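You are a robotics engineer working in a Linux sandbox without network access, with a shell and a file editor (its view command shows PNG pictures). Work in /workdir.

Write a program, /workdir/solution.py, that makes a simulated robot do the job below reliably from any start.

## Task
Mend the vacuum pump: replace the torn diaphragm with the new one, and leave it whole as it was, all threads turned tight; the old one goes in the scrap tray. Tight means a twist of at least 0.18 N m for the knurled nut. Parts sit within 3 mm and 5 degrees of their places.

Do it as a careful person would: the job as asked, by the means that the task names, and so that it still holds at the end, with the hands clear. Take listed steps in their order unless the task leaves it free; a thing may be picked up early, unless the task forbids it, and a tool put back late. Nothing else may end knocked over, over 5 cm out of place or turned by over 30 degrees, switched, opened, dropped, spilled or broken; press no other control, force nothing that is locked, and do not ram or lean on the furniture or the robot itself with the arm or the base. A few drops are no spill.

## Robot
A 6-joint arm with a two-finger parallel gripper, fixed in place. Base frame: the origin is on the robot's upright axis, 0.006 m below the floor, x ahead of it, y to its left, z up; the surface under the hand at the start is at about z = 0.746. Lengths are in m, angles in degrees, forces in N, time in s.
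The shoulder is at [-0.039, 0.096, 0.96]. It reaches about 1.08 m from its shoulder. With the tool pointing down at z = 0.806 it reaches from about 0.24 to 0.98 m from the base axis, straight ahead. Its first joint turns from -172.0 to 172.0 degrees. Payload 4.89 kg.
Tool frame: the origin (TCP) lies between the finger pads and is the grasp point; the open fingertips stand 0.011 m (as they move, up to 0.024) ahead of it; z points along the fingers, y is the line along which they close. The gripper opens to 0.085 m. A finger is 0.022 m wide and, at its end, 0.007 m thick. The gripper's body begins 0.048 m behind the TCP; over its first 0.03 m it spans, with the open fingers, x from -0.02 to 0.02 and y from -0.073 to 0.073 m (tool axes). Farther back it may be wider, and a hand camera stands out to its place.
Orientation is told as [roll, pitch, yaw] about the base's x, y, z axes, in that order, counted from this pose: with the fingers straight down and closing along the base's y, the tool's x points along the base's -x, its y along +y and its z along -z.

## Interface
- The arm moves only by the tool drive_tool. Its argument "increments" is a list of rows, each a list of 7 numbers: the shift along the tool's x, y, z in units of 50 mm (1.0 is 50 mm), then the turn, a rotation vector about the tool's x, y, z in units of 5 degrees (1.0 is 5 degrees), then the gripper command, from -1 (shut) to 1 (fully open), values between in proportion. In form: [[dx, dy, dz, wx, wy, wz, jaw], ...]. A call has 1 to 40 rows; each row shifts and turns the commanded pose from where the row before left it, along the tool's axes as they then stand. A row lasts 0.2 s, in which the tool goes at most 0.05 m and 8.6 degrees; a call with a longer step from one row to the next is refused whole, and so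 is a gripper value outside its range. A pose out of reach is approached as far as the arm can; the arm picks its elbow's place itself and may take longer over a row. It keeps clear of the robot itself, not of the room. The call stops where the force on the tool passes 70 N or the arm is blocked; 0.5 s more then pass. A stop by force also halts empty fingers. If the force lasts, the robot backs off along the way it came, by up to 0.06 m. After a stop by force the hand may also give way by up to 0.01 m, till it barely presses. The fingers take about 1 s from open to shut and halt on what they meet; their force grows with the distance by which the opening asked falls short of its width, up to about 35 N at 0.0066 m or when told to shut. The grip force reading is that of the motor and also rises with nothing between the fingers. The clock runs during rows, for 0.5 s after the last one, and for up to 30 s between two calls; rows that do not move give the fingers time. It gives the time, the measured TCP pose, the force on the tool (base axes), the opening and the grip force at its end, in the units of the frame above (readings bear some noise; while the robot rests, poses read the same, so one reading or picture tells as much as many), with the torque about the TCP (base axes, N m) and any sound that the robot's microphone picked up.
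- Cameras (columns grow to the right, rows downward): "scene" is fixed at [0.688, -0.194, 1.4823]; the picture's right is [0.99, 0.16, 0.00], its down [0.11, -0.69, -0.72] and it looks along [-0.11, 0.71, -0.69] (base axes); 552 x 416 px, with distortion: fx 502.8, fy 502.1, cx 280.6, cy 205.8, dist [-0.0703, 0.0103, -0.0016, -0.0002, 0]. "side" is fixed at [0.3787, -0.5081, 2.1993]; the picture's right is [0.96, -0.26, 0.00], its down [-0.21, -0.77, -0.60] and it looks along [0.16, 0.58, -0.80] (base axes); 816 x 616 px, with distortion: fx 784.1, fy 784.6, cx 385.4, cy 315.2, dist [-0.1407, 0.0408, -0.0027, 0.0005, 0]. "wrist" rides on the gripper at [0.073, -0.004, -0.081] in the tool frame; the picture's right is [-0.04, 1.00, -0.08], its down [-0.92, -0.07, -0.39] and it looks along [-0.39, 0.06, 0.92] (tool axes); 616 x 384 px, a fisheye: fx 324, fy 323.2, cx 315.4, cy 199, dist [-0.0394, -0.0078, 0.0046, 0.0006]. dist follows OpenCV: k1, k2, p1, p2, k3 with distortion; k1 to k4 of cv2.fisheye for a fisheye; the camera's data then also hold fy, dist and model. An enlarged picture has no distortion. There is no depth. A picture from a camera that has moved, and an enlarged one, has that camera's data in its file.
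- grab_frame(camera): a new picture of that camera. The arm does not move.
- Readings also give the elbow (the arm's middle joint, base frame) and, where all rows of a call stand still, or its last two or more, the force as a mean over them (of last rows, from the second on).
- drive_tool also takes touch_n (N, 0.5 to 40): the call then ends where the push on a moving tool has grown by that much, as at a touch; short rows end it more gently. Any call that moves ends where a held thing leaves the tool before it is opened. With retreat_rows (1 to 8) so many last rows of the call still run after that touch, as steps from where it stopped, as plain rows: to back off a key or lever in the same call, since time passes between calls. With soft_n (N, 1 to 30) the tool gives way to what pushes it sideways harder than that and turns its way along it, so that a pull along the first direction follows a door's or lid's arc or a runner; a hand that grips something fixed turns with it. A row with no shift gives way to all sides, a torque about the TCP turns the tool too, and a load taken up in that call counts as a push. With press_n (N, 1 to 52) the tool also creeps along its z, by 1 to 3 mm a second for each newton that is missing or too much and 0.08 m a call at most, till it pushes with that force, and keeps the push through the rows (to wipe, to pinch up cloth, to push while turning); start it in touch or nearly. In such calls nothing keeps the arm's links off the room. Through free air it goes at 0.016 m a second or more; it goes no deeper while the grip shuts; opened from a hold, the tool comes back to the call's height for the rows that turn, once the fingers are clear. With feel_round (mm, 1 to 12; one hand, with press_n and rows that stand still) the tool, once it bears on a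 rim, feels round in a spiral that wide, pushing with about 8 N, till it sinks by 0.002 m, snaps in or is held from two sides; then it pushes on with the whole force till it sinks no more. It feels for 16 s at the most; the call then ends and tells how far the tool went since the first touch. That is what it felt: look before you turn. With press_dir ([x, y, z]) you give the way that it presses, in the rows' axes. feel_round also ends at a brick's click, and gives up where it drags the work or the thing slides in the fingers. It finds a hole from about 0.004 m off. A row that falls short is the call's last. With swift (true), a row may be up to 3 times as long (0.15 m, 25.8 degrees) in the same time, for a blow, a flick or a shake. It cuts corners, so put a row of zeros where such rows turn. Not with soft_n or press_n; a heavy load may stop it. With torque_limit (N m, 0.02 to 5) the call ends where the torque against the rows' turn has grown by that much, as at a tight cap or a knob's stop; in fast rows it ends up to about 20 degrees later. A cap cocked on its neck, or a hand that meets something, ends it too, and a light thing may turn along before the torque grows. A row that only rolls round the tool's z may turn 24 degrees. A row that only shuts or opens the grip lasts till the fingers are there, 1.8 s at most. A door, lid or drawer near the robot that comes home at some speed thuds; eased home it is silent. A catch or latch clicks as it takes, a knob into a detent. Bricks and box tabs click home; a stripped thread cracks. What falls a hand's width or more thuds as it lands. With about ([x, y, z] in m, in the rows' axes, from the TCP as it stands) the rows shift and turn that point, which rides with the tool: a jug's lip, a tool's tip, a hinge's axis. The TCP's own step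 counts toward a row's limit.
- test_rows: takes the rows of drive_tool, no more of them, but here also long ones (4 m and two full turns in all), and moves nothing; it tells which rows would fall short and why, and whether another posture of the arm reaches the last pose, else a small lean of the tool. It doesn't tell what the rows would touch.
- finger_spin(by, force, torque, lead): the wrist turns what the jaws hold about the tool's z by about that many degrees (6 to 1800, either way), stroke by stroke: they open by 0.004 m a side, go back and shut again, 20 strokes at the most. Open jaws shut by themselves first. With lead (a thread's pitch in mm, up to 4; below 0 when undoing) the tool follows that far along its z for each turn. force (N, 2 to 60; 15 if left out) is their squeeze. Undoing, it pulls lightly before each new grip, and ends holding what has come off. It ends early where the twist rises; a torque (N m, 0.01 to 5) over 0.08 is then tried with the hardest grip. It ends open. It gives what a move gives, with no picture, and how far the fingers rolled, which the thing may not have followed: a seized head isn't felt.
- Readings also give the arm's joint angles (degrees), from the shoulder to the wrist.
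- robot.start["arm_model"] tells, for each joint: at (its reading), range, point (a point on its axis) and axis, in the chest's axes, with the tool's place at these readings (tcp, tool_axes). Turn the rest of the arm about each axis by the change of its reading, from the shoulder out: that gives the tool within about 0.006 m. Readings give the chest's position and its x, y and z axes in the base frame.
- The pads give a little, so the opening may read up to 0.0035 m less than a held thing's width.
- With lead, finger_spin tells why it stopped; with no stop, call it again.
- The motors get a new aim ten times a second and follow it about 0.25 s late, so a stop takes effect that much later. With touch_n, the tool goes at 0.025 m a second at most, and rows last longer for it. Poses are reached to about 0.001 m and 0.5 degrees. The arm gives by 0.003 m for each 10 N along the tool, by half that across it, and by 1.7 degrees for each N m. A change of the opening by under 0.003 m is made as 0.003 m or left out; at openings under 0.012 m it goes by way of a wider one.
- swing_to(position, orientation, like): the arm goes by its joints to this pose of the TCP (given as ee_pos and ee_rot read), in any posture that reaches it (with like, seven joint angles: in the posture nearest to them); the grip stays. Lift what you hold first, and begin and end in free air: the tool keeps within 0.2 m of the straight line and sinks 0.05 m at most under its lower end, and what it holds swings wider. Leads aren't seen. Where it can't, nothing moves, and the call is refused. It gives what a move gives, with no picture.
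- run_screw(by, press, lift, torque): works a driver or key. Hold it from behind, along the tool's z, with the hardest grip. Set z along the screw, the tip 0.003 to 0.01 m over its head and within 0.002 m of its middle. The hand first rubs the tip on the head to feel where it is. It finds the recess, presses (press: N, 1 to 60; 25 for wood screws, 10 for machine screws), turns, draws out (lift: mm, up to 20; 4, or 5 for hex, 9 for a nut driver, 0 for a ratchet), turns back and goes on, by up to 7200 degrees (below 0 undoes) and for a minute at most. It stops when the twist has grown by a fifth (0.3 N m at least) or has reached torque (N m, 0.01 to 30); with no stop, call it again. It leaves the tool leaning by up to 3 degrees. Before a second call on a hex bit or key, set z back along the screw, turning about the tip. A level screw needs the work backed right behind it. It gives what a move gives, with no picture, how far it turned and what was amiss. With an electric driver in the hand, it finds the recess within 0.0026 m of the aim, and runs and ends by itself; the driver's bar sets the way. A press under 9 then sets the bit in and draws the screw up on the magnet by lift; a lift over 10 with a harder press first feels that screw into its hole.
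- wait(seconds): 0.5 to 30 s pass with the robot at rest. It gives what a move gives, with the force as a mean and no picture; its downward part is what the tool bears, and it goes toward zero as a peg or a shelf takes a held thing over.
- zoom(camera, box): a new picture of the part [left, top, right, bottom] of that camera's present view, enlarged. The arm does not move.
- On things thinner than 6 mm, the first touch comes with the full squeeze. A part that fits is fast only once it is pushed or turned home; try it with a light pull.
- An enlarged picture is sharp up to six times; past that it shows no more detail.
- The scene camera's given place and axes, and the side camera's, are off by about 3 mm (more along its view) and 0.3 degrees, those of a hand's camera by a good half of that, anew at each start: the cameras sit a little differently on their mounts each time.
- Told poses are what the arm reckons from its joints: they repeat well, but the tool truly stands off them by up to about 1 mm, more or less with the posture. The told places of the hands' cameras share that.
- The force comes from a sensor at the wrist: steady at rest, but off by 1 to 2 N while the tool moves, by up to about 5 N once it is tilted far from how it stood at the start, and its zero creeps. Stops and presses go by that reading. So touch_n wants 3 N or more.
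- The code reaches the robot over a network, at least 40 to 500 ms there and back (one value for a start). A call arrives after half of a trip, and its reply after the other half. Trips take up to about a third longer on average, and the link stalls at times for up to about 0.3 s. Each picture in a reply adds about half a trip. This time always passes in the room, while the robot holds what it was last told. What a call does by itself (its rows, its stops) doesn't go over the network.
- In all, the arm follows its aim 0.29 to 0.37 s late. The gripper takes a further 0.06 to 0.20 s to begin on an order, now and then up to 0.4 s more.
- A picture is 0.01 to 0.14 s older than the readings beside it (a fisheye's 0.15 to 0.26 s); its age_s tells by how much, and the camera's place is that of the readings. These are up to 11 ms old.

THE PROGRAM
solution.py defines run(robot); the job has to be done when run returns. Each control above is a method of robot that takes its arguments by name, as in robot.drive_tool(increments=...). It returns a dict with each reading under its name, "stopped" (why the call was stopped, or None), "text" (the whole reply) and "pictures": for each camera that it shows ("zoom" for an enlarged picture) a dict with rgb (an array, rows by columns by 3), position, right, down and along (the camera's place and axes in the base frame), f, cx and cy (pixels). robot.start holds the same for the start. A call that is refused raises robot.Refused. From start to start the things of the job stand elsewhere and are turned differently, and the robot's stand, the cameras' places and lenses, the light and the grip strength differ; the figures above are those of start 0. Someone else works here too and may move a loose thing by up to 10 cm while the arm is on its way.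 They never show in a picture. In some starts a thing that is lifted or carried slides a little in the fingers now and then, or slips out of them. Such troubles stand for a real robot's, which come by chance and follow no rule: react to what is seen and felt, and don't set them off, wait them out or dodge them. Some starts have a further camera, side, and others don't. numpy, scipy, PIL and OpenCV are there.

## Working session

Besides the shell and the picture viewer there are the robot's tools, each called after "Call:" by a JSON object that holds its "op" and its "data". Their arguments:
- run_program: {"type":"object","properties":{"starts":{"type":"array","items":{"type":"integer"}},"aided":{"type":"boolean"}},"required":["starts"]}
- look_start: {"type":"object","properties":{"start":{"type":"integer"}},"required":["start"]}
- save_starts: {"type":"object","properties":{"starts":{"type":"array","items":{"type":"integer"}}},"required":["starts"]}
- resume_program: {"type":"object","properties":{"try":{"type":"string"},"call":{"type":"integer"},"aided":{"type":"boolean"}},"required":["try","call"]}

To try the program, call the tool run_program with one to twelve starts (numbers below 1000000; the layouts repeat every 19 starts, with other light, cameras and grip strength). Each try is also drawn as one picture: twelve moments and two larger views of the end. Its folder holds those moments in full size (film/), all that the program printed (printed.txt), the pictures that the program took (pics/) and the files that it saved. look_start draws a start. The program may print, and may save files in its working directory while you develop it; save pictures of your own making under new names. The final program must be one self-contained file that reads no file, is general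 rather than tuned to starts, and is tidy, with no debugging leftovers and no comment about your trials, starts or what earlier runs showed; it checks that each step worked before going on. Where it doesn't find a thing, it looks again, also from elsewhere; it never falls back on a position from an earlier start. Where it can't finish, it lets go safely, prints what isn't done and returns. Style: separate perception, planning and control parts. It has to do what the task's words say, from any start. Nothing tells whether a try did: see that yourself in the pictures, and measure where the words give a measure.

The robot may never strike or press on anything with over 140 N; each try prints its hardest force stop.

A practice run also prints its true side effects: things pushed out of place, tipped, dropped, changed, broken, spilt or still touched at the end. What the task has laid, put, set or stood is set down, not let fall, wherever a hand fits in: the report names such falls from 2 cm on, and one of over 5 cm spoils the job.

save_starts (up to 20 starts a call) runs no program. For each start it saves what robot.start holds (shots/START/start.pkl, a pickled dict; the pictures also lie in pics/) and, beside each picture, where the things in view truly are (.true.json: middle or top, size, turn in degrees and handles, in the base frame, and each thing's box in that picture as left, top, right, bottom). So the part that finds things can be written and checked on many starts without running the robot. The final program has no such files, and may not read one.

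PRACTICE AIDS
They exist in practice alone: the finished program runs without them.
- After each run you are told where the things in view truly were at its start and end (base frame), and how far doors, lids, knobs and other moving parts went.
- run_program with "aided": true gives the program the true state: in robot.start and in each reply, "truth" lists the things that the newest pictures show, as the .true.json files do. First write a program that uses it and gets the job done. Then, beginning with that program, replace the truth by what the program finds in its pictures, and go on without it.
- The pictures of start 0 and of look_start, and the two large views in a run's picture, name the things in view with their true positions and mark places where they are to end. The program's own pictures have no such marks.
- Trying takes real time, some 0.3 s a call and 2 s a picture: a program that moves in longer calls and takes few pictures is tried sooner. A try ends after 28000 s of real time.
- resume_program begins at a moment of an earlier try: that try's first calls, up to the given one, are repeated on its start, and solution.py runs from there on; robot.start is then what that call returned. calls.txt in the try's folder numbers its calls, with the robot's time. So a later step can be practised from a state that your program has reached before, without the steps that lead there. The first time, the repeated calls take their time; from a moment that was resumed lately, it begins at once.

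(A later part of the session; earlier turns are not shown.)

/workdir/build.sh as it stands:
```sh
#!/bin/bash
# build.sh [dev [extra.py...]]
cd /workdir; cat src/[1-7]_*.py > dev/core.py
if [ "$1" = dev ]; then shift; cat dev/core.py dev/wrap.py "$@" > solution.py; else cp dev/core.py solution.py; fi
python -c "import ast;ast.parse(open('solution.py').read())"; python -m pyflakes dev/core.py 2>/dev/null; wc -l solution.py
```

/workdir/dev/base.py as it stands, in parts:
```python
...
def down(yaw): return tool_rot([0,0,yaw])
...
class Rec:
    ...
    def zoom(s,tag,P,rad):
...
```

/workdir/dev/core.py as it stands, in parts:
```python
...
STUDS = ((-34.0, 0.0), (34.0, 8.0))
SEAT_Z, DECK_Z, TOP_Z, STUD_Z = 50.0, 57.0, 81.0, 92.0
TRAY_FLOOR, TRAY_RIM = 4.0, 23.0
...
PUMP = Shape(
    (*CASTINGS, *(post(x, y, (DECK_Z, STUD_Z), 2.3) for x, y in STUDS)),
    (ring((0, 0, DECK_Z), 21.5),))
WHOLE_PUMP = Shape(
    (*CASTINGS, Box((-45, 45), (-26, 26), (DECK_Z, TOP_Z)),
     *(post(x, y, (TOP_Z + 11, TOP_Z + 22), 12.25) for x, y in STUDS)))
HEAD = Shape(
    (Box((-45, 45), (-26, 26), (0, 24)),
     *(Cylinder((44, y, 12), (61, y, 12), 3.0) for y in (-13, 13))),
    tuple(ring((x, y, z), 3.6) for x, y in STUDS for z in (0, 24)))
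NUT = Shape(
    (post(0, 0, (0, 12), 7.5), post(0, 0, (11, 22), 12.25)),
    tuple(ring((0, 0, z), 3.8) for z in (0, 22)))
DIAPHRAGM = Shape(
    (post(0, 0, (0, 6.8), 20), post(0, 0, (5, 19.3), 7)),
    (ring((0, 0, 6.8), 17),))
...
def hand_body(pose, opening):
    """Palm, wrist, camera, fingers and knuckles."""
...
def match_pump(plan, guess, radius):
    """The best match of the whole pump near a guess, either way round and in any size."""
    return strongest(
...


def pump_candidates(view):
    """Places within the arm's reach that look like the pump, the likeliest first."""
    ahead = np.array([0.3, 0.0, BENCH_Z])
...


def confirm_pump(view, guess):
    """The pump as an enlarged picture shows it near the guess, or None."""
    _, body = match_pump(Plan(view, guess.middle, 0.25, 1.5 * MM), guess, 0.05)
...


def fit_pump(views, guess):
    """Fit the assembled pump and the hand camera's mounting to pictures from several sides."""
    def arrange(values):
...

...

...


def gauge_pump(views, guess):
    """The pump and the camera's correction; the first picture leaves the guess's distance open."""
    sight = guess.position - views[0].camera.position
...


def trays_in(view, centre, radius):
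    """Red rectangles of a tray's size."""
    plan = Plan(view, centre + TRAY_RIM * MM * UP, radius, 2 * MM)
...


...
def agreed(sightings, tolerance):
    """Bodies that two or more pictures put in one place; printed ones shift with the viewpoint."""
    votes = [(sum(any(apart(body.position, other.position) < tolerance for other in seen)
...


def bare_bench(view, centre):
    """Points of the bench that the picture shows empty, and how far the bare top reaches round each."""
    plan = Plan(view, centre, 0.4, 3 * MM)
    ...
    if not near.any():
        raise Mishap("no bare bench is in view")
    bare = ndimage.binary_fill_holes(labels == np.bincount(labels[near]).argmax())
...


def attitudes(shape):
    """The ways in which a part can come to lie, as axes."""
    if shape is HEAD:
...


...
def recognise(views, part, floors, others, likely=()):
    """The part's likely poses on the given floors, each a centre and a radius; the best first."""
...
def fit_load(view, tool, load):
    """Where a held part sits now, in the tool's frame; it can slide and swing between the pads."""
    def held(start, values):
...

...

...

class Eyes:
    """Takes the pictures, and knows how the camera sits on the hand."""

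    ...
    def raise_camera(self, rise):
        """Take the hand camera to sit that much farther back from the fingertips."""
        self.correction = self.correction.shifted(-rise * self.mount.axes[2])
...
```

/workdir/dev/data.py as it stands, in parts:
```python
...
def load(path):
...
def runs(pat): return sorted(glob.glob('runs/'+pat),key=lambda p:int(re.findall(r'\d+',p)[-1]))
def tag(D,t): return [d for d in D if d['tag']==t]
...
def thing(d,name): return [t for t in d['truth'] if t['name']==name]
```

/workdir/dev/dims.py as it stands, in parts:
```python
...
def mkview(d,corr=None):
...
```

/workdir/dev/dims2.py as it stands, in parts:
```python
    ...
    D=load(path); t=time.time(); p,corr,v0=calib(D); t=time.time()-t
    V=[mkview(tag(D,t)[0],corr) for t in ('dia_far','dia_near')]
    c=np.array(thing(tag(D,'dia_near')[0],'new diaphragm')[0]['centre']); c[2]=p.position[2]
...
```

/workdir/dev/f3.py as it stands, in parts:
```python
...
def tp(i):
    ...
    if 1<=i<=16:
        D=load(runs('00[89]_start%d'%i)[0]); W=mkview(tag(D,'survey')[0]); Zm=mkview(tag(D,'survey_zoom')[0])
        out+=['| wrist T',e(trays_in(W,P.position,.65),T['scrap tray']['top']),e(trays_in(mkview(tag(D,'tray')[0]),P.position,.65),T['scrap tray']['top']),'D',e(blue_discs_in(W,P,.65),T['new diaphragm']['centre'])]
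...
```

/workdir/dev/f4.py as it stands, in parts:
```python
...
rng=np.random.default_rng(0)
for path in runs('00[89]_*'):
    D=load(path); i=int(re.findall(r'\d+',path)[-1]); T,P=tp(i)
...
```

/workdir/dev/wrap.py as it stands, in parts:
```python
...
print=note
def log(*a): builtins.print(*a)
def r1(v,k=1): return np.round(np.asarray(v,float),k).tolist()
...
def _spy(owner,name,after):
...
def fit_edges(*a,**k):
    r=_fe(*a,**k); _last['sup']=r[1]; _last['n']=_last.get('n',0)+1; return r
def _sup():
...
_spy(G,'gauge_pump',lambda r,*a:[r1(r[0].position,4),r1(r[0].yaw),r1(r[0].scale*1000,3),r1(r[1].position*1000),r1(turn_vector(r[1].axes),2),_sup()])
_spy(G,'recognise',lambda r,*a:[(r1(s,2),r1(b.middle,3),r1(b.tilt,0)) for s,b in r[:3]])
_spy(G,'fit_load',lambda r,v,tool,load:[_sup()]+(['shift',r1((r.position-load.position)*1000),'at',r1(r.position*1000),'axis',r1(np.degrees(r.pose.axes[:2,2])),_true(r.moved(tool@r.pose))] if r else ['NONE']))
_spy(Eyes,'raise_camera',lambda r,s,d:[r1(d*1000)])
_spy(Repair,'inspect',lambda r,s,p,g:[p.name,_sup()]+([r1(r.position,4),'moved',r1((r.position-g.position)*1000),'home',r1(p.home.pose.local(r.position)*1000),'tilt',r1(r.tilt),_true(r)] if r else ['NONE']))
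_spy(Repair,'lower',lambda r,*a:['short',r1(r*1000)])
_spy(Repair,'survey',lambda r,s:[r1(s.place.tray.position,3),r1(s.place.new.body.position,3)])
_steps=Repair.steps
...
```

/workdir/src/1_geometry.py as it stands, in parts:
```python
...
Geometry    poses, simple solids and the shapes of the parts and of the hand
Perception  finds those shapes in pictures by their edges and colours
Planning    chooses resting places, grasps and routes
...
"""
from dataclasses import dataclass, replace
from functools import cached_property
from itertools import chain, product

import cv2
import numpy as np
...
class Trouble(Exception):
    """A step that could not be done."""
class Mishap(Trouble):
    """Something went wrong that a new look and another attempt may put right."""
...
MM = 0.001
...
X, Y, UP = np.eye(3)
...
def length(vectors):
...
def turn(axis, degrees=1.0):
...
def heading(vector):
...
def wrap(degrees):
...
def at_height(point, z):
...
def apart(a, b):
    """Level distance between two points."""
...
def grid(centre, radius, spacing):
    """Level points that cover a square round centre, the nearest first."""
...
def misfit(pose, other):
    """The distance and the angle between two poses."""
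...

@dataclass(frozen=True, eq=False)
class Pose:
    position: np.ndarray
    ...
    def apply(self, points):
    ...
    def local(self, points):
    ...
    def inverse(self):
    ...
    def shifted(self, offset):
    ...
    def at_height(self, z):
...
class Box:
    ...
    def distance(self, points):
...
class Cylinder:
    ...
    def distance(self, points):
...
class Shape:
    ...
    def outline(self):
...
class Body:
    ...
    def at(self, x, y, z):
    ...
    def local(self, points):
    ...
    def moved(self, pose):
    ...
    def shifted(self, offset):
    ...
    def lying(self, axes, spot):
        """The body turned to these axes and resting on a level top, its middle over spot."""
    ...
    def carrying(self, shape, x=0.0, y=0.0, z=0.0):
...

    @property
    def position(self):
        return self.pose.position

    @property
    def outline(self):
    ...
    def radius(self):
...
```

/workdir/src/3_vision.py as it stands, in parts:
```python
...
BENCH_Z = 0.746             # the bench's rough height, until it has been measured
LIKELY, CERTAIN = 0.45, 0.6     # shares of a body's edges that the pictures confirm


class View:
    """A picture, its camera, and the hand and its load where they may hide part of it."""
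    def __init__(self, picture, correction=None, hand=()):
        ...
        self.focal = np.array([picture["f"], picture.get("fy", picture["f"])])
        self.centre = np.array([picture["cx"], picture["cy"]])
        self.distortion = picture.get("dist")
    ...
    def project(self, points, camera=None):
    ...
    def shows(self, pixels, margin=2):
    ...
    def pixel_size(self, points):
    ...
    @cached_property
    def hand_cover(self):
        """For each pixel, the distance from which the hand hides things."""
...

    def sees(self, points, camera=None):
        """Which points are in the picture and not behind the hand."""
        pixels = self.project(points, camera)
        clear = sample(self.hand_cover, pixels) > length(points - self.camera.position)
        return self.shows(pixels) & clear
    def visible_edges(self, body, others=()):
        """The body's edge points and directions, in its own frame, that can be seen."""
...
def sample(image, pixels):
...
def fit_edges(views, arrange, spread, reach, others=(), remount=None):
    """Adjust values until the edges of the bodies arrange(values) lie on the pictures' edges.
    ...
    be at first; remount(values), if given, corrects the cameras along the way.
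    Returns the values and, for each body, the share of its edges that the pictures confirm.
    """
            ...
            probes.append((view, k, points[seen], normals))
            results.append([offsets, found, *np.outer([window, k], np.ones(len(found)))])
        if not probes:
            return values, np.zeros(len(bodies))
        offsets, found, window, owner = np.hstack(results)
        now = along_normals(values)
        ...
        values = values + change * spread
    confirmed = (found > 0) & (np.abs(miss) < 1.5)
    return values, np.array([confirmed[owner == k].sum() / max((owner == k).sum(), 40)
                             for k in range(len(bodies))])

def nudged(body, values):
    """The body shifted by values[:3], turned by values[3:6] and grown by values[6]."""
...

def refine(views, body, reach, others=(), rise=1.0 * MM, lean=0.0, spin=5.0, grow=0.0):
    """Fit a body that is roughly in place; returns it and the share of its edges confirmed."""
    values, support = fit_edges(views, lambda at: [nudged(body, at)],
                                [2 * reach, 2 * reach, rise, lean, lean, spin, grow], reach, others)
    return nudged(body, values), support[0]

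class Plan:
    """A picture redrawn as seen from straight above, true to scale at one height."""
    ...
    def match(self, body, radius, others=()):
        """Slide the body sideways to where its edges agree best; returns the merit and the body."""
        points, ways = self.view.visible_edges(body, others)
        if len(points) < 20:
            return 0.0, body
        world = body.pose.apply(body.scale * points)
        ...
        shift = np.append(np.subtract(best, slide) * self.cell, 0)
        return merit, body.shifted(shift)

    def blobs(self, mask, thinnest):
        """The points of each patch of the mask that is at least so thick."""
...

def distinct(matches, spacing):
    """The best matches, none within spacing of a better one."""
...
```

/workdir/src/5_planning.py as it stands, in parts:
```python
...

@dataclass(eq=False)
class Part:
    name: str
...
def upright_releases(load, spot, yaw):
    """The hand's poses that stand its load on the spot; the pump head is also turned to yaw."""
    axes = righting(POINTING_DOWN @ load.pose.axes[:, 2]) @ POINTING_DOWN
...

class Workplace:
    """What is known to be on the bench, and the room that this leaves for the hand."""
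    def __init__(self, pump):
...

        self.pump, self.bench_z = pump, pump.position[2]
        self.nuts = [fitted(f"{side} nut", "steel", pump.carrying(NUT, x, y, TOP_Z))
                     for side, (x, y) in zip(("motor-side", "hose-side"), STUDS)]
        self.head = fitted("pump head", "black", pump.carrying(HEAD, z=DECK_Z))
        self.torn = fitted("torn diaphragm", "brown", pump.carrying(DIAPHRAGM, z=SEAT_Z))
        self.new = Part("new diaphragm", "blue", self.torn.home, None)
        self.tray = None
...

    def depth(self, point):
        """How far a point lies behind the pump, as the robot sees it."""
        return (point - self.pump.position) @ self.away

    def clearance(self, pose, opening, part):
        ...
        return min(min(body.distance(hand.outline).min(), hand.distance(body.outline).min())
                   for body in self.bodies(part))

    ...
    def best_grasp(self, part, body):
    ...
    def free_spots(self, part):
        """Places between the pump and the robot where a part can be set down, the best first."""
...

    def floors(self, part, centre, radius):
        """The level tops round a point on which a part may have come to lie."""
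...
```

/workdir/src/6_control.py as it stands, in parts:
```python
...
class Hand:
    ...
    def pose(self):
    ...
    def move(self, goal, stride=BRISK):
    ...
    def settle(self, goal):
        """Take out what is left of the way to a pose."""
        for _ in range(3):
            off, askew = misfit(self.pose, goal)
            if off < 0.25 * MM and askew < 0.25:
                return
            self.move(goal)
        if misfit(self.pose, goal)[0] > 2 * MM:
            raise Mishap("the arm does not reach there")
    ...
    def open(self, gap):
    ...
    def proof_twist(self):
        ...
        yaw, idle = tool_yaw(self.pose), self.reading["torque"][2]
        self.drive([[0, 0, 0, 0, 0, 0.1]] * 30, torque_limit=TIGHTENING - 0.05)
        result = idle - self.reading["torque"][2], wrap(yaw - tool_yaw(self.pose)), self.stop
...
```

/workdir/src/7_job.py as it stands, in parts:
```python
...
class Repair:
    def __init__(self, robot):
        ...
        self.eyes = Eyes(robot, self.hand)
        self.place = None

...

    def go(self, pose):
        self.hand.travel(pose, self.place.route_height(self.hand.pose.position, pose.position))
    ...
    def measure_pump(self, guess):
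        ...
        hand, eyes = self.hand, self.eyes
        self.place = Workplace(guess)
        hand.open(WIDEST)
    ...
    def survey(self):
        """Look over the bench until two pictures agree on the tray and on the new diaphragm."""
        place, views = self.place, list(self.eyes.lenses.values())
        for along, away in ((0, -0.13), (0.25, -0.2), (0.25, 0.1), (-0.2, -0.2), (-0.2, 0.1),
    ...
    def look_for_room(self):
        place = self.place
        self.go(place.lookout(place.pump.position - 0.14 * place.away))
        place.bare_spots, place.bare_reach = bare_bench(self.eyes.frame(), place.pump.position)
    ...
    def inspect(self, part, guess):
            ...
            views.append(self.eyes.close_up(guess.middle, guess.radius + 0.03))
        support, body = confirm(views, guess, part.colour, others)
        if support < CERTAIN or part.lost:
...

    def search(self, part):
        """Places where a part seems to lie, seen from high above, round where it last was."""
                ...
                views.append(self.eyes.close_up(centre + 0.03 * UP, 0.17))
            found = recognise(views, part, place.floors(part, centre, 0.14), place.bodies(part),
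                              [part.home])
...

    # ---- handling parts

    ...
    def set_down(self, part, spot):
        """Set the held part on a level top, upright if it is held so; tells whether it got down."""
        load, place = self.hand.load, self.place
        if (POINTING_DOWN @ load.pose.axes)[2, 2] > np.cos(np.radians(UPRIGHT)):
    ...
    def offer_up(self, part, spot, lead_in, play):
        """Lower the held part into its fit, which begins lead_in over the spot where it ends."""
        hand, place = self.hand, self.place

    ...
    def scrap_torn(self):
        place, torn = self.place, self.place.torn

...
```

View /workdir/dev/t.png

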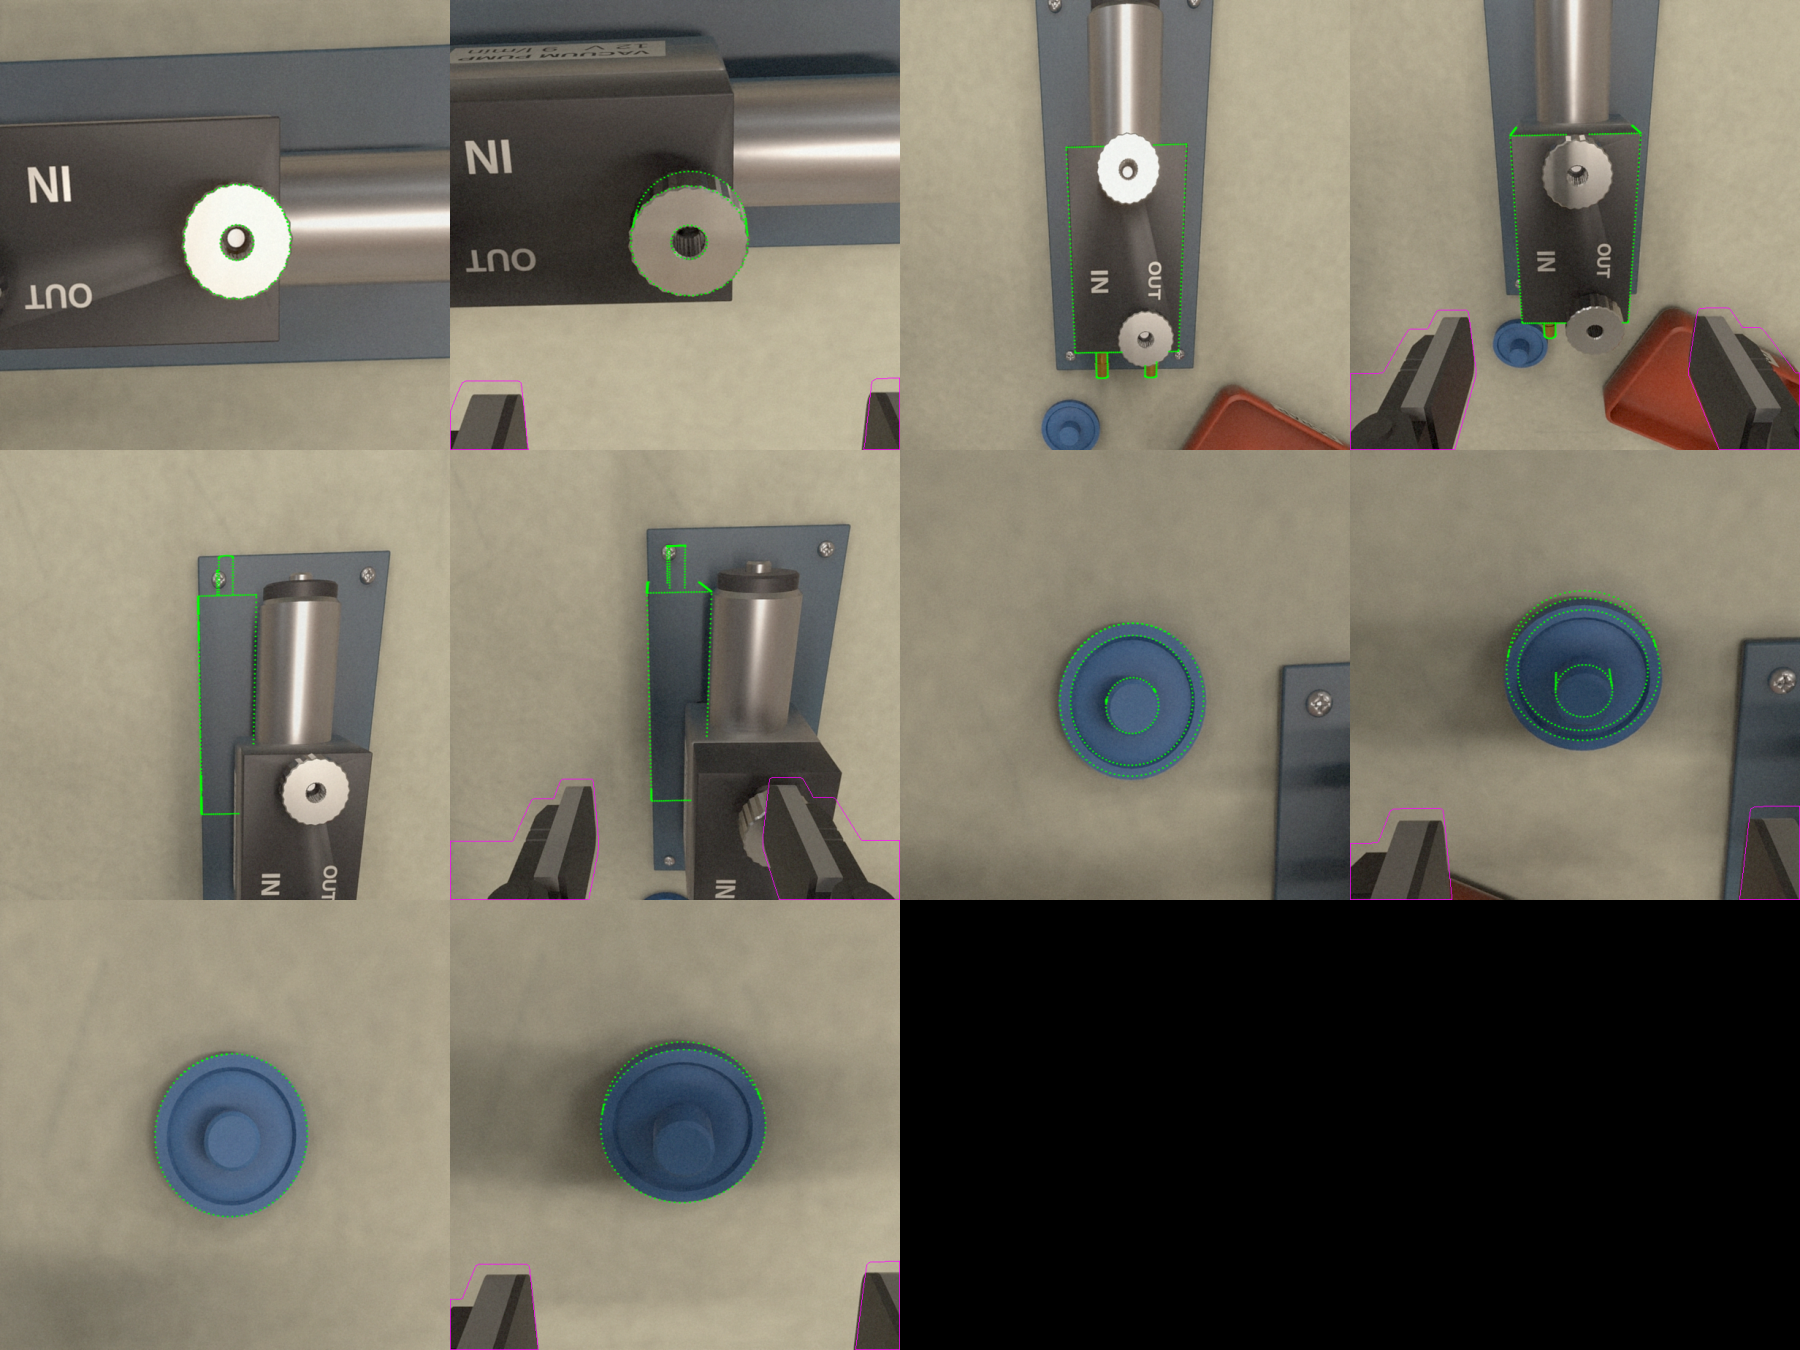

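```bash
cd /workdir && python - <<'EOF'
def edit(path,*pairs):
    s=open(path).read()
    for a,b in pairs:
        assert s.count(a)==1,(path,s.count(a),a)
        s=s.replace(a,b)
    open(path,'w').write(s)
open('dev/ed.py','w').write('''def edit(path,*pairs):
    path='/workdir/'+path; s=open(path).read()
    for a,b in pairs:
        assert s.count(a)==1,(path,s.count(a),a)
        s=s.replace(a,b)
    open(path,'w').write(s)
def between(path,a,b,new):
    path='/workdir/'+path; s=open(path).read(); i=s.index(a); j=s.index(b,i+1) if b else len(s)
    open(path,'w').write(s[:i]+new+s[j:])
''')
import sys; sys.path.insert(0,'dev')
from ed import *
edit('src/1_geometry.py',('from itertools import chain, product\n','from itertools import chain, product\nfrom typing import NamedTuple\n'),('from dataclasses','from copy import copy\nfrom dataclasses'))
edit('src/3_vision.py',
('''LIKELY, CERTAIN = 0.45, 0.6     # shares of a body's edges that the pictures confirm
''','''LIKELY, CERTAIN = 0.55, 0.7     # values of Fit.support


class Fit(NamedTuple):
    """A body laid onto pictures."""

    merit: float            # ranks it among its rivals
    body: Body
    support: float = 0.0    # the share of its edges that the pictures confirm


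def strongest(fits):
    return max(fits, key=lambda fit: fit.merit)


def distinct(fits, spacing):
    """The fits in order of merit, without those within spacing of a better one."""
    kept = []
    for fit in sorted(fits, key=lambda fit: -fit.merit)[:300]:
        if all(apart(fit.body.middle, other.body.middle) >= spacing for other in kept):
            kept.append(fit)
    return kept
'''),
('''    def sees(self, points, camera=None):
        """Which points are in the picture and not behind the hand."""
        pixels = self.project(points, camera)
        clear = sample(self.hand_cover, pixels)''','''    def without(self, bodies):
        """The same view with the edges of known bodies blanked out."""
        view = copy(self)
        view.cover = self.cover.copy()
        for body in bodies:
            points, ways = self.visible_edges(body, bodies)
            ends = [self.project(body.pose.apply(body.scale * (points + side * ways)))
                    for side in (-2, 2)]
            width = int(1.6 * MM / self.pixel_size(body.middle)) + 2
            cv2.polylines(view.cover, list(np.stack(ends, 1).clip(-9999, 9999).round().astype(np.int32)),
                          False, 0.0, width)
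        return view

    def sees(self, points, camera=None):
        """Which points are in the picture and not covered."""
        pixels = self.project(points, camera)
        clear = sample(self.cover, pixels)'''),
('def hand_cover(self):','def cover(self):'),
('''Returns the values and, for each body, the share of its edges that the pictures confirm.''','''Returns the values and the fit of the first body, with the merit and support of them all.'''),
('''            results.append([offsets, found, *np.outer([window, k], np.ones(len(found)))])
        if not probes:
            return values, np.zeros(len(bodies))
        offsets, found, window, owner = np.hstack(results)''','''            results.append([offsets, found, np.full(len(found), window)])
        if not probes:
            return values, Fit(0.0, bodies[0])
        offsets, found, window = np.hstack(results)'''),
('''    confirmed = (found > 0) & (np.abs(miss) < 1.5)
    return values, np.array([confirmed[owner == k].sum() / max((owner == k).sum(), 40)
                             for k in range(len(bodies))])''','''    confirmed = float(np.sum((found > 0) & (np.abs(miss) < 1.5)))
    return values, Fit(2 * confirmed - len(found), arrange(values)[0], confirmed / max(len(found), 100))'''),
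('''def refine(views, body, reach, others=(), rise=1.0 * MM, lean=0.0, spin=5.0, grow=0.0):
    """Fit a body that is roughly in place; returns it and the share of its edges confirmed."""
    values, support = fit_edges(views, lambda at: [nudged(body, at)],
                                [2 * reach, 2 * reach, rise, lean, lean, spin, grow], reach, others)
    return nudged(body, values), support[0]''','''def refine(views, body, reach, others=(), rise=MM, lean=0.0, grow=0.0):
    """Fit a body that is roughly in place."""
    return fit_edges(views, lambda values: [nudged(body, values)],
                     [2 * reach, 2 * reach, rise, lean, lean, 5.0, grow], reach, others)[1]'''),
('''"""Slide the body sideways to where its edges agree best; returns the merit and the body."""''','''"""Slide the body sideways to where its edges agree best with the picture's."""'''),
('return 0.0, body','return Fit(0.0, body)'),('return merit, body.shifted(shift)','return Fit(merit, body.shifted(shift))'))
between('src/3_vision.py','def distinct(matches',None,'')
EOF
cat > src/4_finders.py <<'EOF'
def is_blue(rgb, ratio=1.5):
    return rgb[..., 2] + 5 > ratio * (rgb[..., 0] + 5)


def is_red(rgb, ratio=1.65):
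    return rgb[..., 0] + 5 > ratio * (rgb[..., 1] + 5)


def has_colour(view, body, colour):
    inner = body.middle + 0.7 * (body.outline - body.middle)
    inner = inner[view.sees(inner)]
    if len(inner) < 10:
        return False
    rgb = np.median(sample(view.rgb, view.project(inner)), axis=0)
    grey = not is_blue(rgb, 1.25) and not is_red(rgb)
    return {"blue": is_blue(rgb, 1.25), "brown": is_red(rgb, 1.15), "steel": grey,
            "black": rgb.mean() < 0.7 * np.percentile(view.rgb.mean(axis=2), 85)}[colour]


def match_pump(plan, guess, radius):
    """The best match of the whole pump near a guess, either way round and in any size."""
    return strongest(
        plan.match(Body(WHOLE_PUMP, Pose(guess.position, turn(UP, guess.yaw + back + yaw)),
                        size * MM), radius)
        for back, yaw, size in product((0, 180), (-6, -3, 0, 3, 6), (0.9, 0.95, 1, 1.05, 1.1)))


def pump_candidates(view):
    """Places within the arm's reach that look like the pump, the likeliest first."""
    ahead = np.array([0.3, 0.0, BENCH_Z])
    plan = Plan(view, ahead, 1.15, 3 * MM)
    spots = [spot for spot in grid(ahead, 0.9, 0.13)
             if 0.35 < length(spot[:2]) < 1.0 and view.shows(view.project(spot), 25)]
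    rough = [plan.match(Body(WHOLE_PUMP, Pose(spot, turn(UP, yaw))), 0.075)
             for spot in spots for yaw in range(0, 360, 10)]
    fine = [match_pump(plan, fit.body, 0.04) for fit in distinct(rough, 0.08)[:8]]
    return [fit.body for fit in distinct(fine, 0.12)]


def confirm_pump(view, guess):
    """The pump as an enlarged picture shows it near the guess, or None."""
    rough = match_pump(Plan(view, guess.middle, 0.25, 1.5 * MM), guess, 0.05)
    fit = refine([view], rough.body, 4 * MM, grow=0.03)
    return fit.body if fit.support > LIKELY else None


def fit_pump(views, guess):
    """Fit the assembled pump and the hand camera's mounting to pictures from several sides."""
    def arrange(values):
        pump = nudged(replace(guess, shape=PUMP), values)
        nuts = [pump.carrying(NUT, x, y, TOP_Z + slack)
                for (x, y), slack in zip(STUDS, values[7:9])]
        return [pump, pump.carrying(HEAD, z=DECK_Z), *nuts]

    def remount(values):
        return Pose(values[9:12], turn(values[12:15]))

    spread = [5 * MM, 5 * MM, 20 * MM, 0, 0, 3, 0.03, 2, 2, 2 * MM, 2 * MM, 3 * MM, 0.3, 0.3, 0.3]
    values, fit = fit_edges(views, arrange, spread, 5 * MM, remount=remount)
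    return fit, remount(values)


def gauge_pump(views, guess):
    """The pump and the camera's correction; the first picture leaves the guess's distance open."""
    sight = guess.position - views[0].camera.position
    fit, correction = max((fit_pump(views, nudged(guess, [*(share * sight), 0, 0, 0, share]))
                           for share in (-0.05, -0.025, 0, 0.025, 0.05)),
                          key=lambda result: result[0].merit)
    if fit.support < LIKELY:
        raise Mishap("its shape does not fit the pictures")
    return fit.body, correction


def tray_shape(wide, deep):
    x, y, wall = wide / 2, deep / 2, 4
    return Shape((Box((-x, x), (-y, y), (0, TRAY_FLOOR)),
                  *(Box((side * x, side * (x - wall)), (-y, y), (0, TRAY_RIM)) for side in (-1, 1)),
                  *(Box((-x, x), (side * y, side * (y - wall)), (0, TRAY_RIM)) for side in (-1, 1))))


def trays_in(view, centre, radius):
    """Red rectangles of a tray's size."""
    plan = Plan(view, centre + TRAY_RIM * MM * UP, radius, 2 * MM)
    rectangles = [cv2.minAreaRect((patch[:, :2] / MM).astype(np.float32))
                  for patch in plan.blobs(is_red(plan.rgb), 0.025)]
    return [Body(tray_shape(*sides), Pose(at_height(MM * np.array(middle), centre[2]), turn(UP, yaw)))
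            for middle, sides, yaw in rectangles if 65 < min(sides) and max(sides) < 165]


def blue_discs_in(view, pump, radius):
    """Blue patches of a diaphragm's size, other than the pump's blue plate."""
    plan = Plan(view, pump.at(0, 0, 7), radius, 2 * MM)
    disc = pump.carrying(DIAPHRAGM)
    return [disc.lying(np.eye(3), at_height(patch.mean(axis=0), pump.position[2]))
            for patch in plan.blobs(is_blue(plan.rgb), 0.018)
            if 0.026 < np.ptp(patch, axis=0).max() < 0.075
            and pump.distance(patch.mean(axis=0)) > 0.012]


def agreed(sightings, tolerance):
    """Bodies that two or more pictures put in one place; printed ones shift with the viewpoint."""
    def votes(body):
        return sum(any(apart(body.position, other.position) < tolerance for other in bodies)
                   for bodies in sightings)

    fits = [Fit(votes(body), body) for bodies in reversed(sightings) for body in bodies]
    return [fit.body for fit in distinct(fits, 2 * tolerance) if fit.merit > 1]


def bare_bench(view, centre):
    """Points of the bench that the picture shows empty, and how far the bare top reaches round each."""
    plan = Plan(view, centre, 0.4, 3 * MM)
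    shade = np.log(cv2.GaussianBlur(plan.rgb, (0, 0), 0.8) + 12)
    slope = np.hypot(*(length(cv2.Sobel(shade, cv2.CV_32F, *order, scale=1 / 8))
                       for order in ((1, 0), (0, 1))))
    labels, _ = ndimage.label(ndimage.binary_opening(plan.seen & (slope < 0.045), iterations=3))
    near = (labels > 0) & (length(plan.points - centre) < 0.22)
    if not near.any():
        raise Trouble("no bare bench is in view")
    smooth = labels == np.bincount(labels[near]).argmax()
    shaded = ndimage.binary_fill_holes(smooth) & (labels == 0) & (slope < 0.085) & plan.seen
    bare = smooth | shaded
    return plan.points[bare], plan.cell * ndimage.distance_transform_edt(bare)[bare]


@dataclass(eq=False)
class Part:
    name: str
    colour: str
    home: Body              # its place in the assembled pump
    body: Body              # where it was last seen, put or lost
    lost: bool = False
    tight: bool = False

    @property
    def over_home(self):
        return apart(self.body.middle, self.home.middle) < 2.5 * MM and self.body.tilt < 8

    @property
    def at_home(self):
        turned = self.body.shape is HEAD and abs(wrap(self.body.yaw - self.home.yaw)) > 4
        raised = self.body.position[2] - self.home.position[2] > 2 * MM
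        return self.over_home and self.body.tilt < 4 and not turned and not raised


class Bench:
    """What is known to be on the bench."""

    def __init__(self, pump):
        def fitted(name, colour, body):
            return Part(name, colour, body, body)

        self.pump, self.z = pump, pump.position[2]
        self.nuts = [fitted(f"{side} nut", "steel", pump.carrying(NUT, x, y, TOP_Z))
                     for side, (x, y) in zip(("motor-side", "hose-side"), STUDS)]
        self.head = fitted("pump head", "black", pump.carrying(HEAD, z=DECK_Z))
        self.torn = fitted("torn diaphragm", "brown", pump.carrying(DIAPHRAGM, z=SEAT_Z))
        self.new = Part("new diaphragm", "blue", self.torn.home, None)
        self.tray = None
        self.bare_spots, self.bare_reach = np.zeros((0, 3)), np.zeros(0)

    def bodies(self, but=None):
        parts = [part.body for part in (*self.nuts, self.head, self.torn, self.new)
                 if part is not but and not part.lost]
        return [body for body in (self.pump, self.tray, *parts) if body is not None]

    def floors(self, part, centre, radius):
        """The level tops round a point on which a part may lie, each a centre and a radius."""
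        floors = [(at_height(centre, self.z), radius)]
        if apart(centre, self.pump.position) < radius + 0.05:
            covered = part is not self.head and self.head.at_home
            floors.append((self.pump.at(0, 0, TOP_Z if covered else DECK_Z), 0.05))
        return floors

    def bears(self, part, body):
        """Whether a part could lie so: neither floating nor sunk into something."""
        over_bench = body.outline[:, 2].min() - self.z
        gap = min(other.distance(body.outline).min() for other in self.bodies(part))
        return over_bench > -3 * MM and gap > -10 * MM and (over_bench < 6 * MM or gap < 3 * MM)

    def in_tray(self, part):
        limits = self.tray.shape.outline.max(axis=0) - [12, 12, 0]
        return bool(np.all(np.abs(self.tray.local(part.body.middle)) < limits))


def attitudes(shape):
    """The ways in which a part can come to lie, as axes."""
    leans = {HEAD: [(Y, 0, 8), (Y, 180, 10), (Y, -90, 15), (X, 90, 10), (X, -90, 10)],
             NUT: [(Y, 0, 360), (Y, 180, 360), (Y, 90, 20)],
             DIAPHRAGM: [(Y, 0, 360), (Y, 180, 360), (Y, 138, 20), (Y, 25, 40), (Y, 90, 20)]}
    return [turn(UP, yaw) @ turn(axis, lean)
            for axis, lean, step in leans[shape] for yaw in range(0, 360, step)]


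class PartFinder:
    """Looks for one part in pictures of the same place taken from different sides."""

    def __init__(self, views, bench, part):
        self.bench, self.part, self.others = bench, part, bench.bodies(part)
        self.views = [view.without(self.others) for view in views]
        self.size = part.home.radius

    def plan(self, view, centre, radius):
        return Plan(view, centre, radius + 3 * self.size, max(self.size / 40, 0.8 * MM))

    def confirm(self, guess):
        """Fit a rough pose to all the pictures at once."""
        fit = refine(self.views, guess, 2 * MM, self.others, rise=4 * MM)
        leaning = refine(self.views, fit.body, 2 * MM, self.others, rise=4 * MM, lean=6.0)
        if leaning.support > fit.support + 0.1:
            fit = leaning
        coloured = any(has_colour(view, fit.body, self.part.colour) for view in self.views)
        return fit if coloured and self.bench.bears(self.part, fit.body) else Fit(-np.inf, fit.body)

    def near(self, guess):
        """The part, if it lies just as guessed or only a little to one side."""
        return strongest(
            self.confirm(self.plan(view, guess.middle, 0.02).match(guess, 0.02, self.others).body)
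            for view in self.views)

    def around(self, centre, radius):
        """The part's likely poses round a point, however it lies, the best first."""
        ways, spacing, body = attitudes(self.part.home.shape), 0.04 + self.size, self.part.home
        guesses = [body.shifted(rise * MM * UP) for rise in (0, 4, 8, 12)]
        for view, (floor, reach) in product(self.views, self.bench.floors(self.part, centre, radius)):
            plan = self.plan(view, floor + 0.012 * UP, reach)
            rough = [plan.match(body.lying(axes, spot), 0.6 * spacing)
                     for spot in grid(floor, reach - spacing / 2, spacing) for axes in ways]
            for place in distinct(rough, self.size)[:4]:
                spot = at_height(place.body.middle, floor[2])
                fine = [plan.match(body.lying(axes, spot), self.size, self.others) for axes in ways]
                guesses += [fit.body for fit in sorted(fine, key=lambda fit: -fit.merit)[:3]]
        fits = distinct(map(self.confirm, guesses), self.size)
        return [fit for fit in fits if fit.support > LIKELY]


def fit_load(view, tool, load):
    """Where a held part sits now, in the tool's frame; it can slide and swing between the pads."""
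    def fit_from(start):
        def arrange(values):
            body = nudged(start, values)
            return [body.moved(tool @ body.pose)]

        return fit_edges([view], arrange, [3 * MM, MM, 1.5 * MM, 0.3, 3, 0.5, 0], 3 * MM)[1]

    fit = fit_from(load)
    if fit.support < CERTAIN:
        fit = strongest(fit_from(nudged(load, [x * MM, 0, z * MM, 0, swing, 0, 0]))
                        for x, z, swing in product((0, -5, 5), (0, 5), (0, -12, 12)))
    return fit.body.moved(tool.inverse() @ fit.body.pose) if fit.support > LIKELY else None


class Eyes:
    """Takes the pictures, and knows how the camera sits on the hand."""

    def __init__(self, robot, hand):
        self.robot, self.hand = robot, hand
        self.lenses = {name: View(picture) for name, picture in robot.start["pictures"].items()}
        self.fixed = sorted(set(self.lenses) - {"wrist"})
        self.mount = hand.pose.inverse() @ self.lenses["wrist"].camera
        self.correction = Pose(np.zeros(3), np.eye(3))

    def view(self, camera, picture):
        if camera in self.fixed:
            return View(picture)
        return View(picture, self.correction, [hand_body(self.hand.pose, self.hand.opening)])

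    def frame(self, camera="wrist"):
        return self.view(camera, self.robot.grab_frame(camera=camera)["pictures"][camera])

    def close_up(self, point, radius, camera="wrist"):
        lens = self.lenses[camera]
        place = lens.camera if camera in self.fixed else self.hand.pose @ self.mount
        half = lens.focal[0] * np.arctan(radius / length(point - place.position))
        half = min(half, lens.size.min() / 2 - 2)
        middle = np.clip(lens.project(point, place), half, lens.size - half)
        box = [int(edge) for edge in (*(middle - half), *(middle + half))]
        return self.view(camera, self.robot.zoom(camera=camera, box=box)["pictures"]["zoom"])

    def raise_camera(self, rise):
        """Take the hand camera to sit that much farther back from the fingertips."""
        self.correction = self.correction.shifted(-rise * self.mount.axes[2])


EOF
python - <<'EOF'
import sys,re; sys.path.insert(0,'/workdir/dev')
from ed import *
between('src/5_planning.py','@dataclass(eq=False)\nclass Part','@dataclass(frozen=True, eq=False)\nclass Grasp','')
between('src/5_planning.py','class Workplace:','    def depth(','''class Planner:
    """Finds room on the bench for the hand and for the parts that it sets down."""

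    def __init__(self, bench):
        self.bench, self.centre = bench, bench.pump.position
        self.along, across = bench.pump.pose.axes.T[:2]
        self.away = across * np.sign(across @ self.centre)
        self.facing = heading(self.away)    # the yaw that keeps the camera on the robot's side

''')
between('src/5_planning.py','    def floors(',None,'\n')
s=open('/workdir/src/5_planning.py').read()
s=s.replace('self.pump.position','self.centre').replace('self.bodies(','self.bench.bodies(').replace('self.bench_z','self.bench.z')
open('/workdir/src/5_planning.py','w').write(s)
edit('src/6_control.py',('''        for _ in range(3):
            off, askew = misfit(self.pose, goal)
            if off < 0.25 * MM and askew < 0.25:
                return
            self.move(goal)
        if misfit(self.pose, goal)[0] > 2 * MM:''','''        for _ in range(4):
            off, askew = misfit(self.pose, goal)
            if apart(self.pose.position, goal.position) < 0.45 * MM and off < 1.5 * MM and askew < 0.6:
                return
            self.move(goal)
        if misfit(self.pose, goal)[0] > 3 * MM:'''),
('[[0, 0, 0, 0, 0, 0.1]] * 30','[[0, 0, 0, 0, 0, 0.3]] * 40'))
s=open('/workdir/src/7_job.py').read()
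s=s.replace('self.place = None','self.bench = None')
s=s.replace('self.place = Workplace(','self.bench = Bench(')
s=re.sub(r'\bplace\.bench_z',r'bench.z',s)
s=re.sub(r'\bplace\.(nuts|head|torn|new|tray|pump|bare_spots|bare_reach|in_tray|bodies)\b',r'bench.\1',s)
s=re.sub(r'\bplace\.(\w)',r'planner.\1',s)
s=s.replace('place, views = self.place, list','bench, planner, views = self.bench, self.planner, list').replace('        place = self.place\n','        bench, planner = self.bench, self.planner\n')
s=s.replace('load, place = self.hand.load, self.place','load, planner = self.hand.load, self.planner').replace('upright_releases(load, spot, bench.pump.yaw)','upright_releases(load, spot, self.bench.pump.yaw)').replace('hand, place = self.hand, self.place','hand, planner = self.hand, self.planner').replace('spot = at_height(part.body.middle, bench.z)\n        yaw','spot = at_height(part.body.middle, self.bench.z)\n        yaw').replace('place, torn = self.place,','bench, torn = self.bench,')
s=s.replace('''    def go(self, pose):''','''    @property
    def planner(self):
        return Planner(self.bench)

    def go(self, pose):''')
open('/workdir/src/7_job.py','w').write(s)
edit('src/7_job.py',('grasp, others, views = self.planner.best_grasp(part, guess), self.bench.bodies(part), []','grasp, views = self.planner.best_grasp(part, guess), []'))
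between('src/7_job.py','        support, body = confirm(views','    def search','''        finder = PartFinder(views, self.bench, part)
        fit = finder.near(guess)
        if fit.support < CERTAIN or part.lost:
            fit = strongest([fit, *finder.around(guess.middle, 0.03)])
        return fit.body if fit.support > LIKELY else None

''')
between('src/7_job.py','            found = recognise(','    # ---- handling','''            for fit in PartFinder(views, bench, part).around(centre, 0.14)[:2]:
                yield fit.body

''')
edit('dev/wrap.py',("_last['sup']=r[1];","_last['sup']=r[1].support;"),
("_spy(G,'recognise',lambda r,*a:[(r1(s,2),r1(b.middle,3),r1(b.tilt,0)) for s,b in r[:3]])","_spy(PartFinder,'around',lambda r,*a:[(m,r1(s,2),r1(b.middle,3),r1(b.tilt,0)) for m,b,s in r[:3]])\n_spy(PartFinder,'near',lambda r,s,g:[s.part.name,r.merit,r1(r.support,2)])"),
("[p.name,_sup()]+","[p.name]+"),("s.place.tray.position,3),r1(s.place.new","s.bench.tray.position,3),r1(s.bench.new"))
EOF
grep -n "place\b" src/7_job.py | grep -v '"""' ; ./build.sh dev; python -m pyflakes --version; python - <<'EOF'
import sys; sys.path.insert(0,'/workdir/dev')
from f3 import *
import time
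for path in runs('00[89]_*')[::3]:
    D=load(path); i=int(re.findall(r'\d+',path)[-1]); T,P=tp(i)
    V=[mkview(tag(D,t)[0]) for t in ('survey_zoom','pump0','pump1','pump2')]
    p,corr=gauge_pump(V,confirm_pump(V[0],replace(P,shape=WHOLE_PUMP))); B=Bench(p); B.tray=trays_in(mkview(tag(D,'survey')[0]),p.position,.6)[0]
    B.new.body=B.new.home.lying(np.eye(3),at_height(np.array(T['new diaphragm']['centre'])+.007,B.z))
    t=time.time(); f=PartFinder([mkview(tag(D,t)[0],corr) for t in ('dia_far','dia_near')],B,B.new); r=f.near(B.new.body); t1=time.time(); a=f.around(B.new.body.middle,.03)
    print(i,round(p.scale/P.scale,3),r.merit,r.support,np.round((r.body.middle-T['new diaphragm']['centre'])*1000,1),[(x.merit,round(x.body.tilt)) for x in a],t1-t,time.time()-t1)
    B.bare_spots,B.bare_reach=bare_bench(mkview(tag(D,'survey')[0]),p.position); pl=Planner(B)
    print([np.round(p.local(s)[:2]).tolist() for s in pl.free_spots(B.head)[:2]+pl.free_spots(B.nuts[0])[:2]])
    W=[mkview(tag(D,t)[0],corr) for t in ('pump0','pump2')]
    print([(round(f.support,2),f.merit) for f in (PartFinder(W,B,q).near(q.body) for q in (B.head,*B.nuts))])
EOF
```

```text
226:        raise Mishap("it does not go into its place")
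262:        raise Trouble(f"the {part.name} did not get to its place")
1605 solution.py
1 0.995 580.0 0.9489164086687306 [ 0.5  0.7 -0.2] [] 0.4154484272003174 3.7878530025482178
python3.13: No module named pyflakes
Traceback (most recent call last):
  File "<stdin>", line 12, in <module>
  File "/workdir/dev/core.py", line 997, in free_spots
    spots = self.bare_spots
            ^^^^^^^^^^^^^^^
AttributeError: 'Planner' object has no attribute 'bare_spots'. Did you mean: 'free_spots'?
```

```bash
cd /workdir && python - <<'EOF'
import sys,re; sys.path.insert(0,'/workdir/dev')
from ed import *
edit('src/5_planning.py',('spots = self.bare_spots','spots = self.bench.bare_spots'),('self.bare_reach','self.bench.bare_reach'))
edit('src/4_finders.py',('''"""The ways in which a part can come to lie, as axes."""''','''"""For each face on which a part can come to lie, its axes at every yaw that differs."""'''),
('''    return [turn(UP, yaw) @ turn(axis, lean)
            for axis, lean, step in leans[shape] for yaw in range(0, 360, step)]''','''    return [[turn(UP, yaw) @ turn(axis, lean) for yaw in range(0, 360, step)]
            for axis, lean, step in leans[shape]]'''),
('ways, spacing, body = attitudes','faces, spacing, body = attitudes'),
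('for spot in grid(floor, reach - spacing / 2, spacing) for axes in ways]','for spot in grid(floor, reach, spacing) for axes in chain(*faces)]'),
('''                fine = [plan.match(body.lying(axes, spot), self.size, self.others) for axes in ways]
                guesses += [fit.body for fit in sorted(fine, key=lambda fit: -fit.merit)[:3]]
''','''                guesses += [strongest(plan.match(body.lying(axes, spot), self.size, self.others)
                                      for axes in face).body for face in faces]
'''))
EOF
./build.sh dev; cat > dev/f5.py <<'EOF'
from f3 import *
import time
for path in runs('00[89]_*')[::3]:
    D=load(path); i=int(re.findall(r'\d+',path)[-1]); T,P=tp(i)
    V=[mkview(tag(D,t)[0]) for t in ('survey_zoom','pump0','pump1','pump2')]
    p,corr=gauge_pump(V,confirm_pump(V[0],replace(P,shape=WHOLE_PUMP))); B=Bench(p); B.tray=trays_in(mkview(tag(D,'survey')[0]),p.position,.6)[0]
    B.new.body=B.new.home.lying(np.eye(3),at_height(np.array(T['new diaphragm']['centre'])+.007,B.z))
    t=time.time(); f=PartFinder([mkview(tag(D,t)[0],corr) for t in ('dia_far','dia_near')],B,B.new); r=f.near(B.new.body); t1=time.time(); a=f.around(B.new.body.middle,.03)
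    print(i,round(p.scale/P.scale,3),r.merit,r.support,np.round((r.body.middle-T['new diaphragm']['centre'])*1000,1),[(x.merit,round(x.body.tilt)) for x in a],t1-t,time.time()-t1)
    B.bare_spots,B.bare_reach=bare_bench(mkview(tag(D,'survey')[0]),p.position); pl=Planner(B)
    print([np.round(p.local(s)[:2]).tolist() for s in pl.free_spots(B.head)[:2]+pl.free_spots(B.nuts[0])[:2]])
    W=[mkview(tag(D,t)[0],corr) for t in ('pump0','pump2')]
    print([(round(f.support,2),f.merit) for f in (PartFinder(W,B,q).near(q.body) for q in (B.head,*B.nuts))])
    if i==16:
        d=tag(D,'dropped')[1]; a=PartFinder([mkview(d,corr)],B,B.new).around(B.new.body.middle,.1); print([(x.merit,x.support,round(x.body.tilt),x.body.middle) for x in a],thing(d,'new diaphragm'))
EOF
python dev/f5.py
```

```text
1605 solution.py
1 0.995 580.0 0.9489164086687306 [ 0.5  0.7 -0.2] [(580.0, 0)] 0.44764137268066406 5.229921340942383
[[-19.0, -164.0], [36.0, -168.0], [1.0, -139.0], [-16.0, -190.0]]
[(0.85, 279.0), (0.8, 172.0), (0.66, 95.0)]
4 0.996 578.0 0.9473684210526315 [ 0.6 -0.1 -0.1] [(588.0, 1)] 0.3567237854003906 5.334528923034668
[[-37.0, -135.0], [-86.0, -133.0], [-7.0, -124.0], [11.0, -168.0]]
[(0.96, 393.0), (0.86, 193.0), (0.81, 186.0)]
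7 0.991 592.0 0.958204334365325 [ 0.4 -0.   0.7] [(592.0, 0)] 0.33693814277648926 4.651769161224365
[[140.0, -125.0], [-5.0, -126.0], [1.0, -128.0], [-48.0, -122.0]]
[(0.91, 351.0), (0.88, 220.0), (0.73, 121.0)]
10 0.998 576.0 0.9444444444444444 [-0.6  0.6  1.7] [(576.0, 0)] 0.3058180809020996 3.9055287837982178
[[44.0, -150.0], [-98.0, -151.0], [2.0, -135.0], [-51.0, -141.0]]
[(0.89, 336.0), (0.87, 219.0), (0.68, 104.0)]
13 0.993 582.0 0.9504643962848297 [ 0.1 -0.3  2.6] [(582.0, 0)] 0.2981085777282715 3.9599318504333496
[[172.0, -88.0], [-184.0, -114.0], [-2.0, -119.0], [53.0, -115.0]]
[(0.96, 397.0), (0.89, 233.0), (0.73, 138.0)]
16 0.996 308.0 0.7391304347826086 [ 0.2 -0.1  2.6] [(308.0, 0)] 0.32671642303466797 4.800880193710327
[[149.0, -115.0], [-2.0, -127.0], [-1.0, -124.0], [44.0, -141.0]]
[(0.94, 378.0), (0.86, 189.0), (0.62, 71.0)]
[(81.0, 0.7579617834394905, 138, array([ 0.62430824, -0.49116858,  0.75582594]))] [{'name': 'new diaphragm', 'centre': [0.62, -0.491, 0.76], 'size': [0.042, 0.042, 0.021], 'yaw': 67.0, 'tilt': 138, 'foot_top_z': [0.741, 0.778]}]
```

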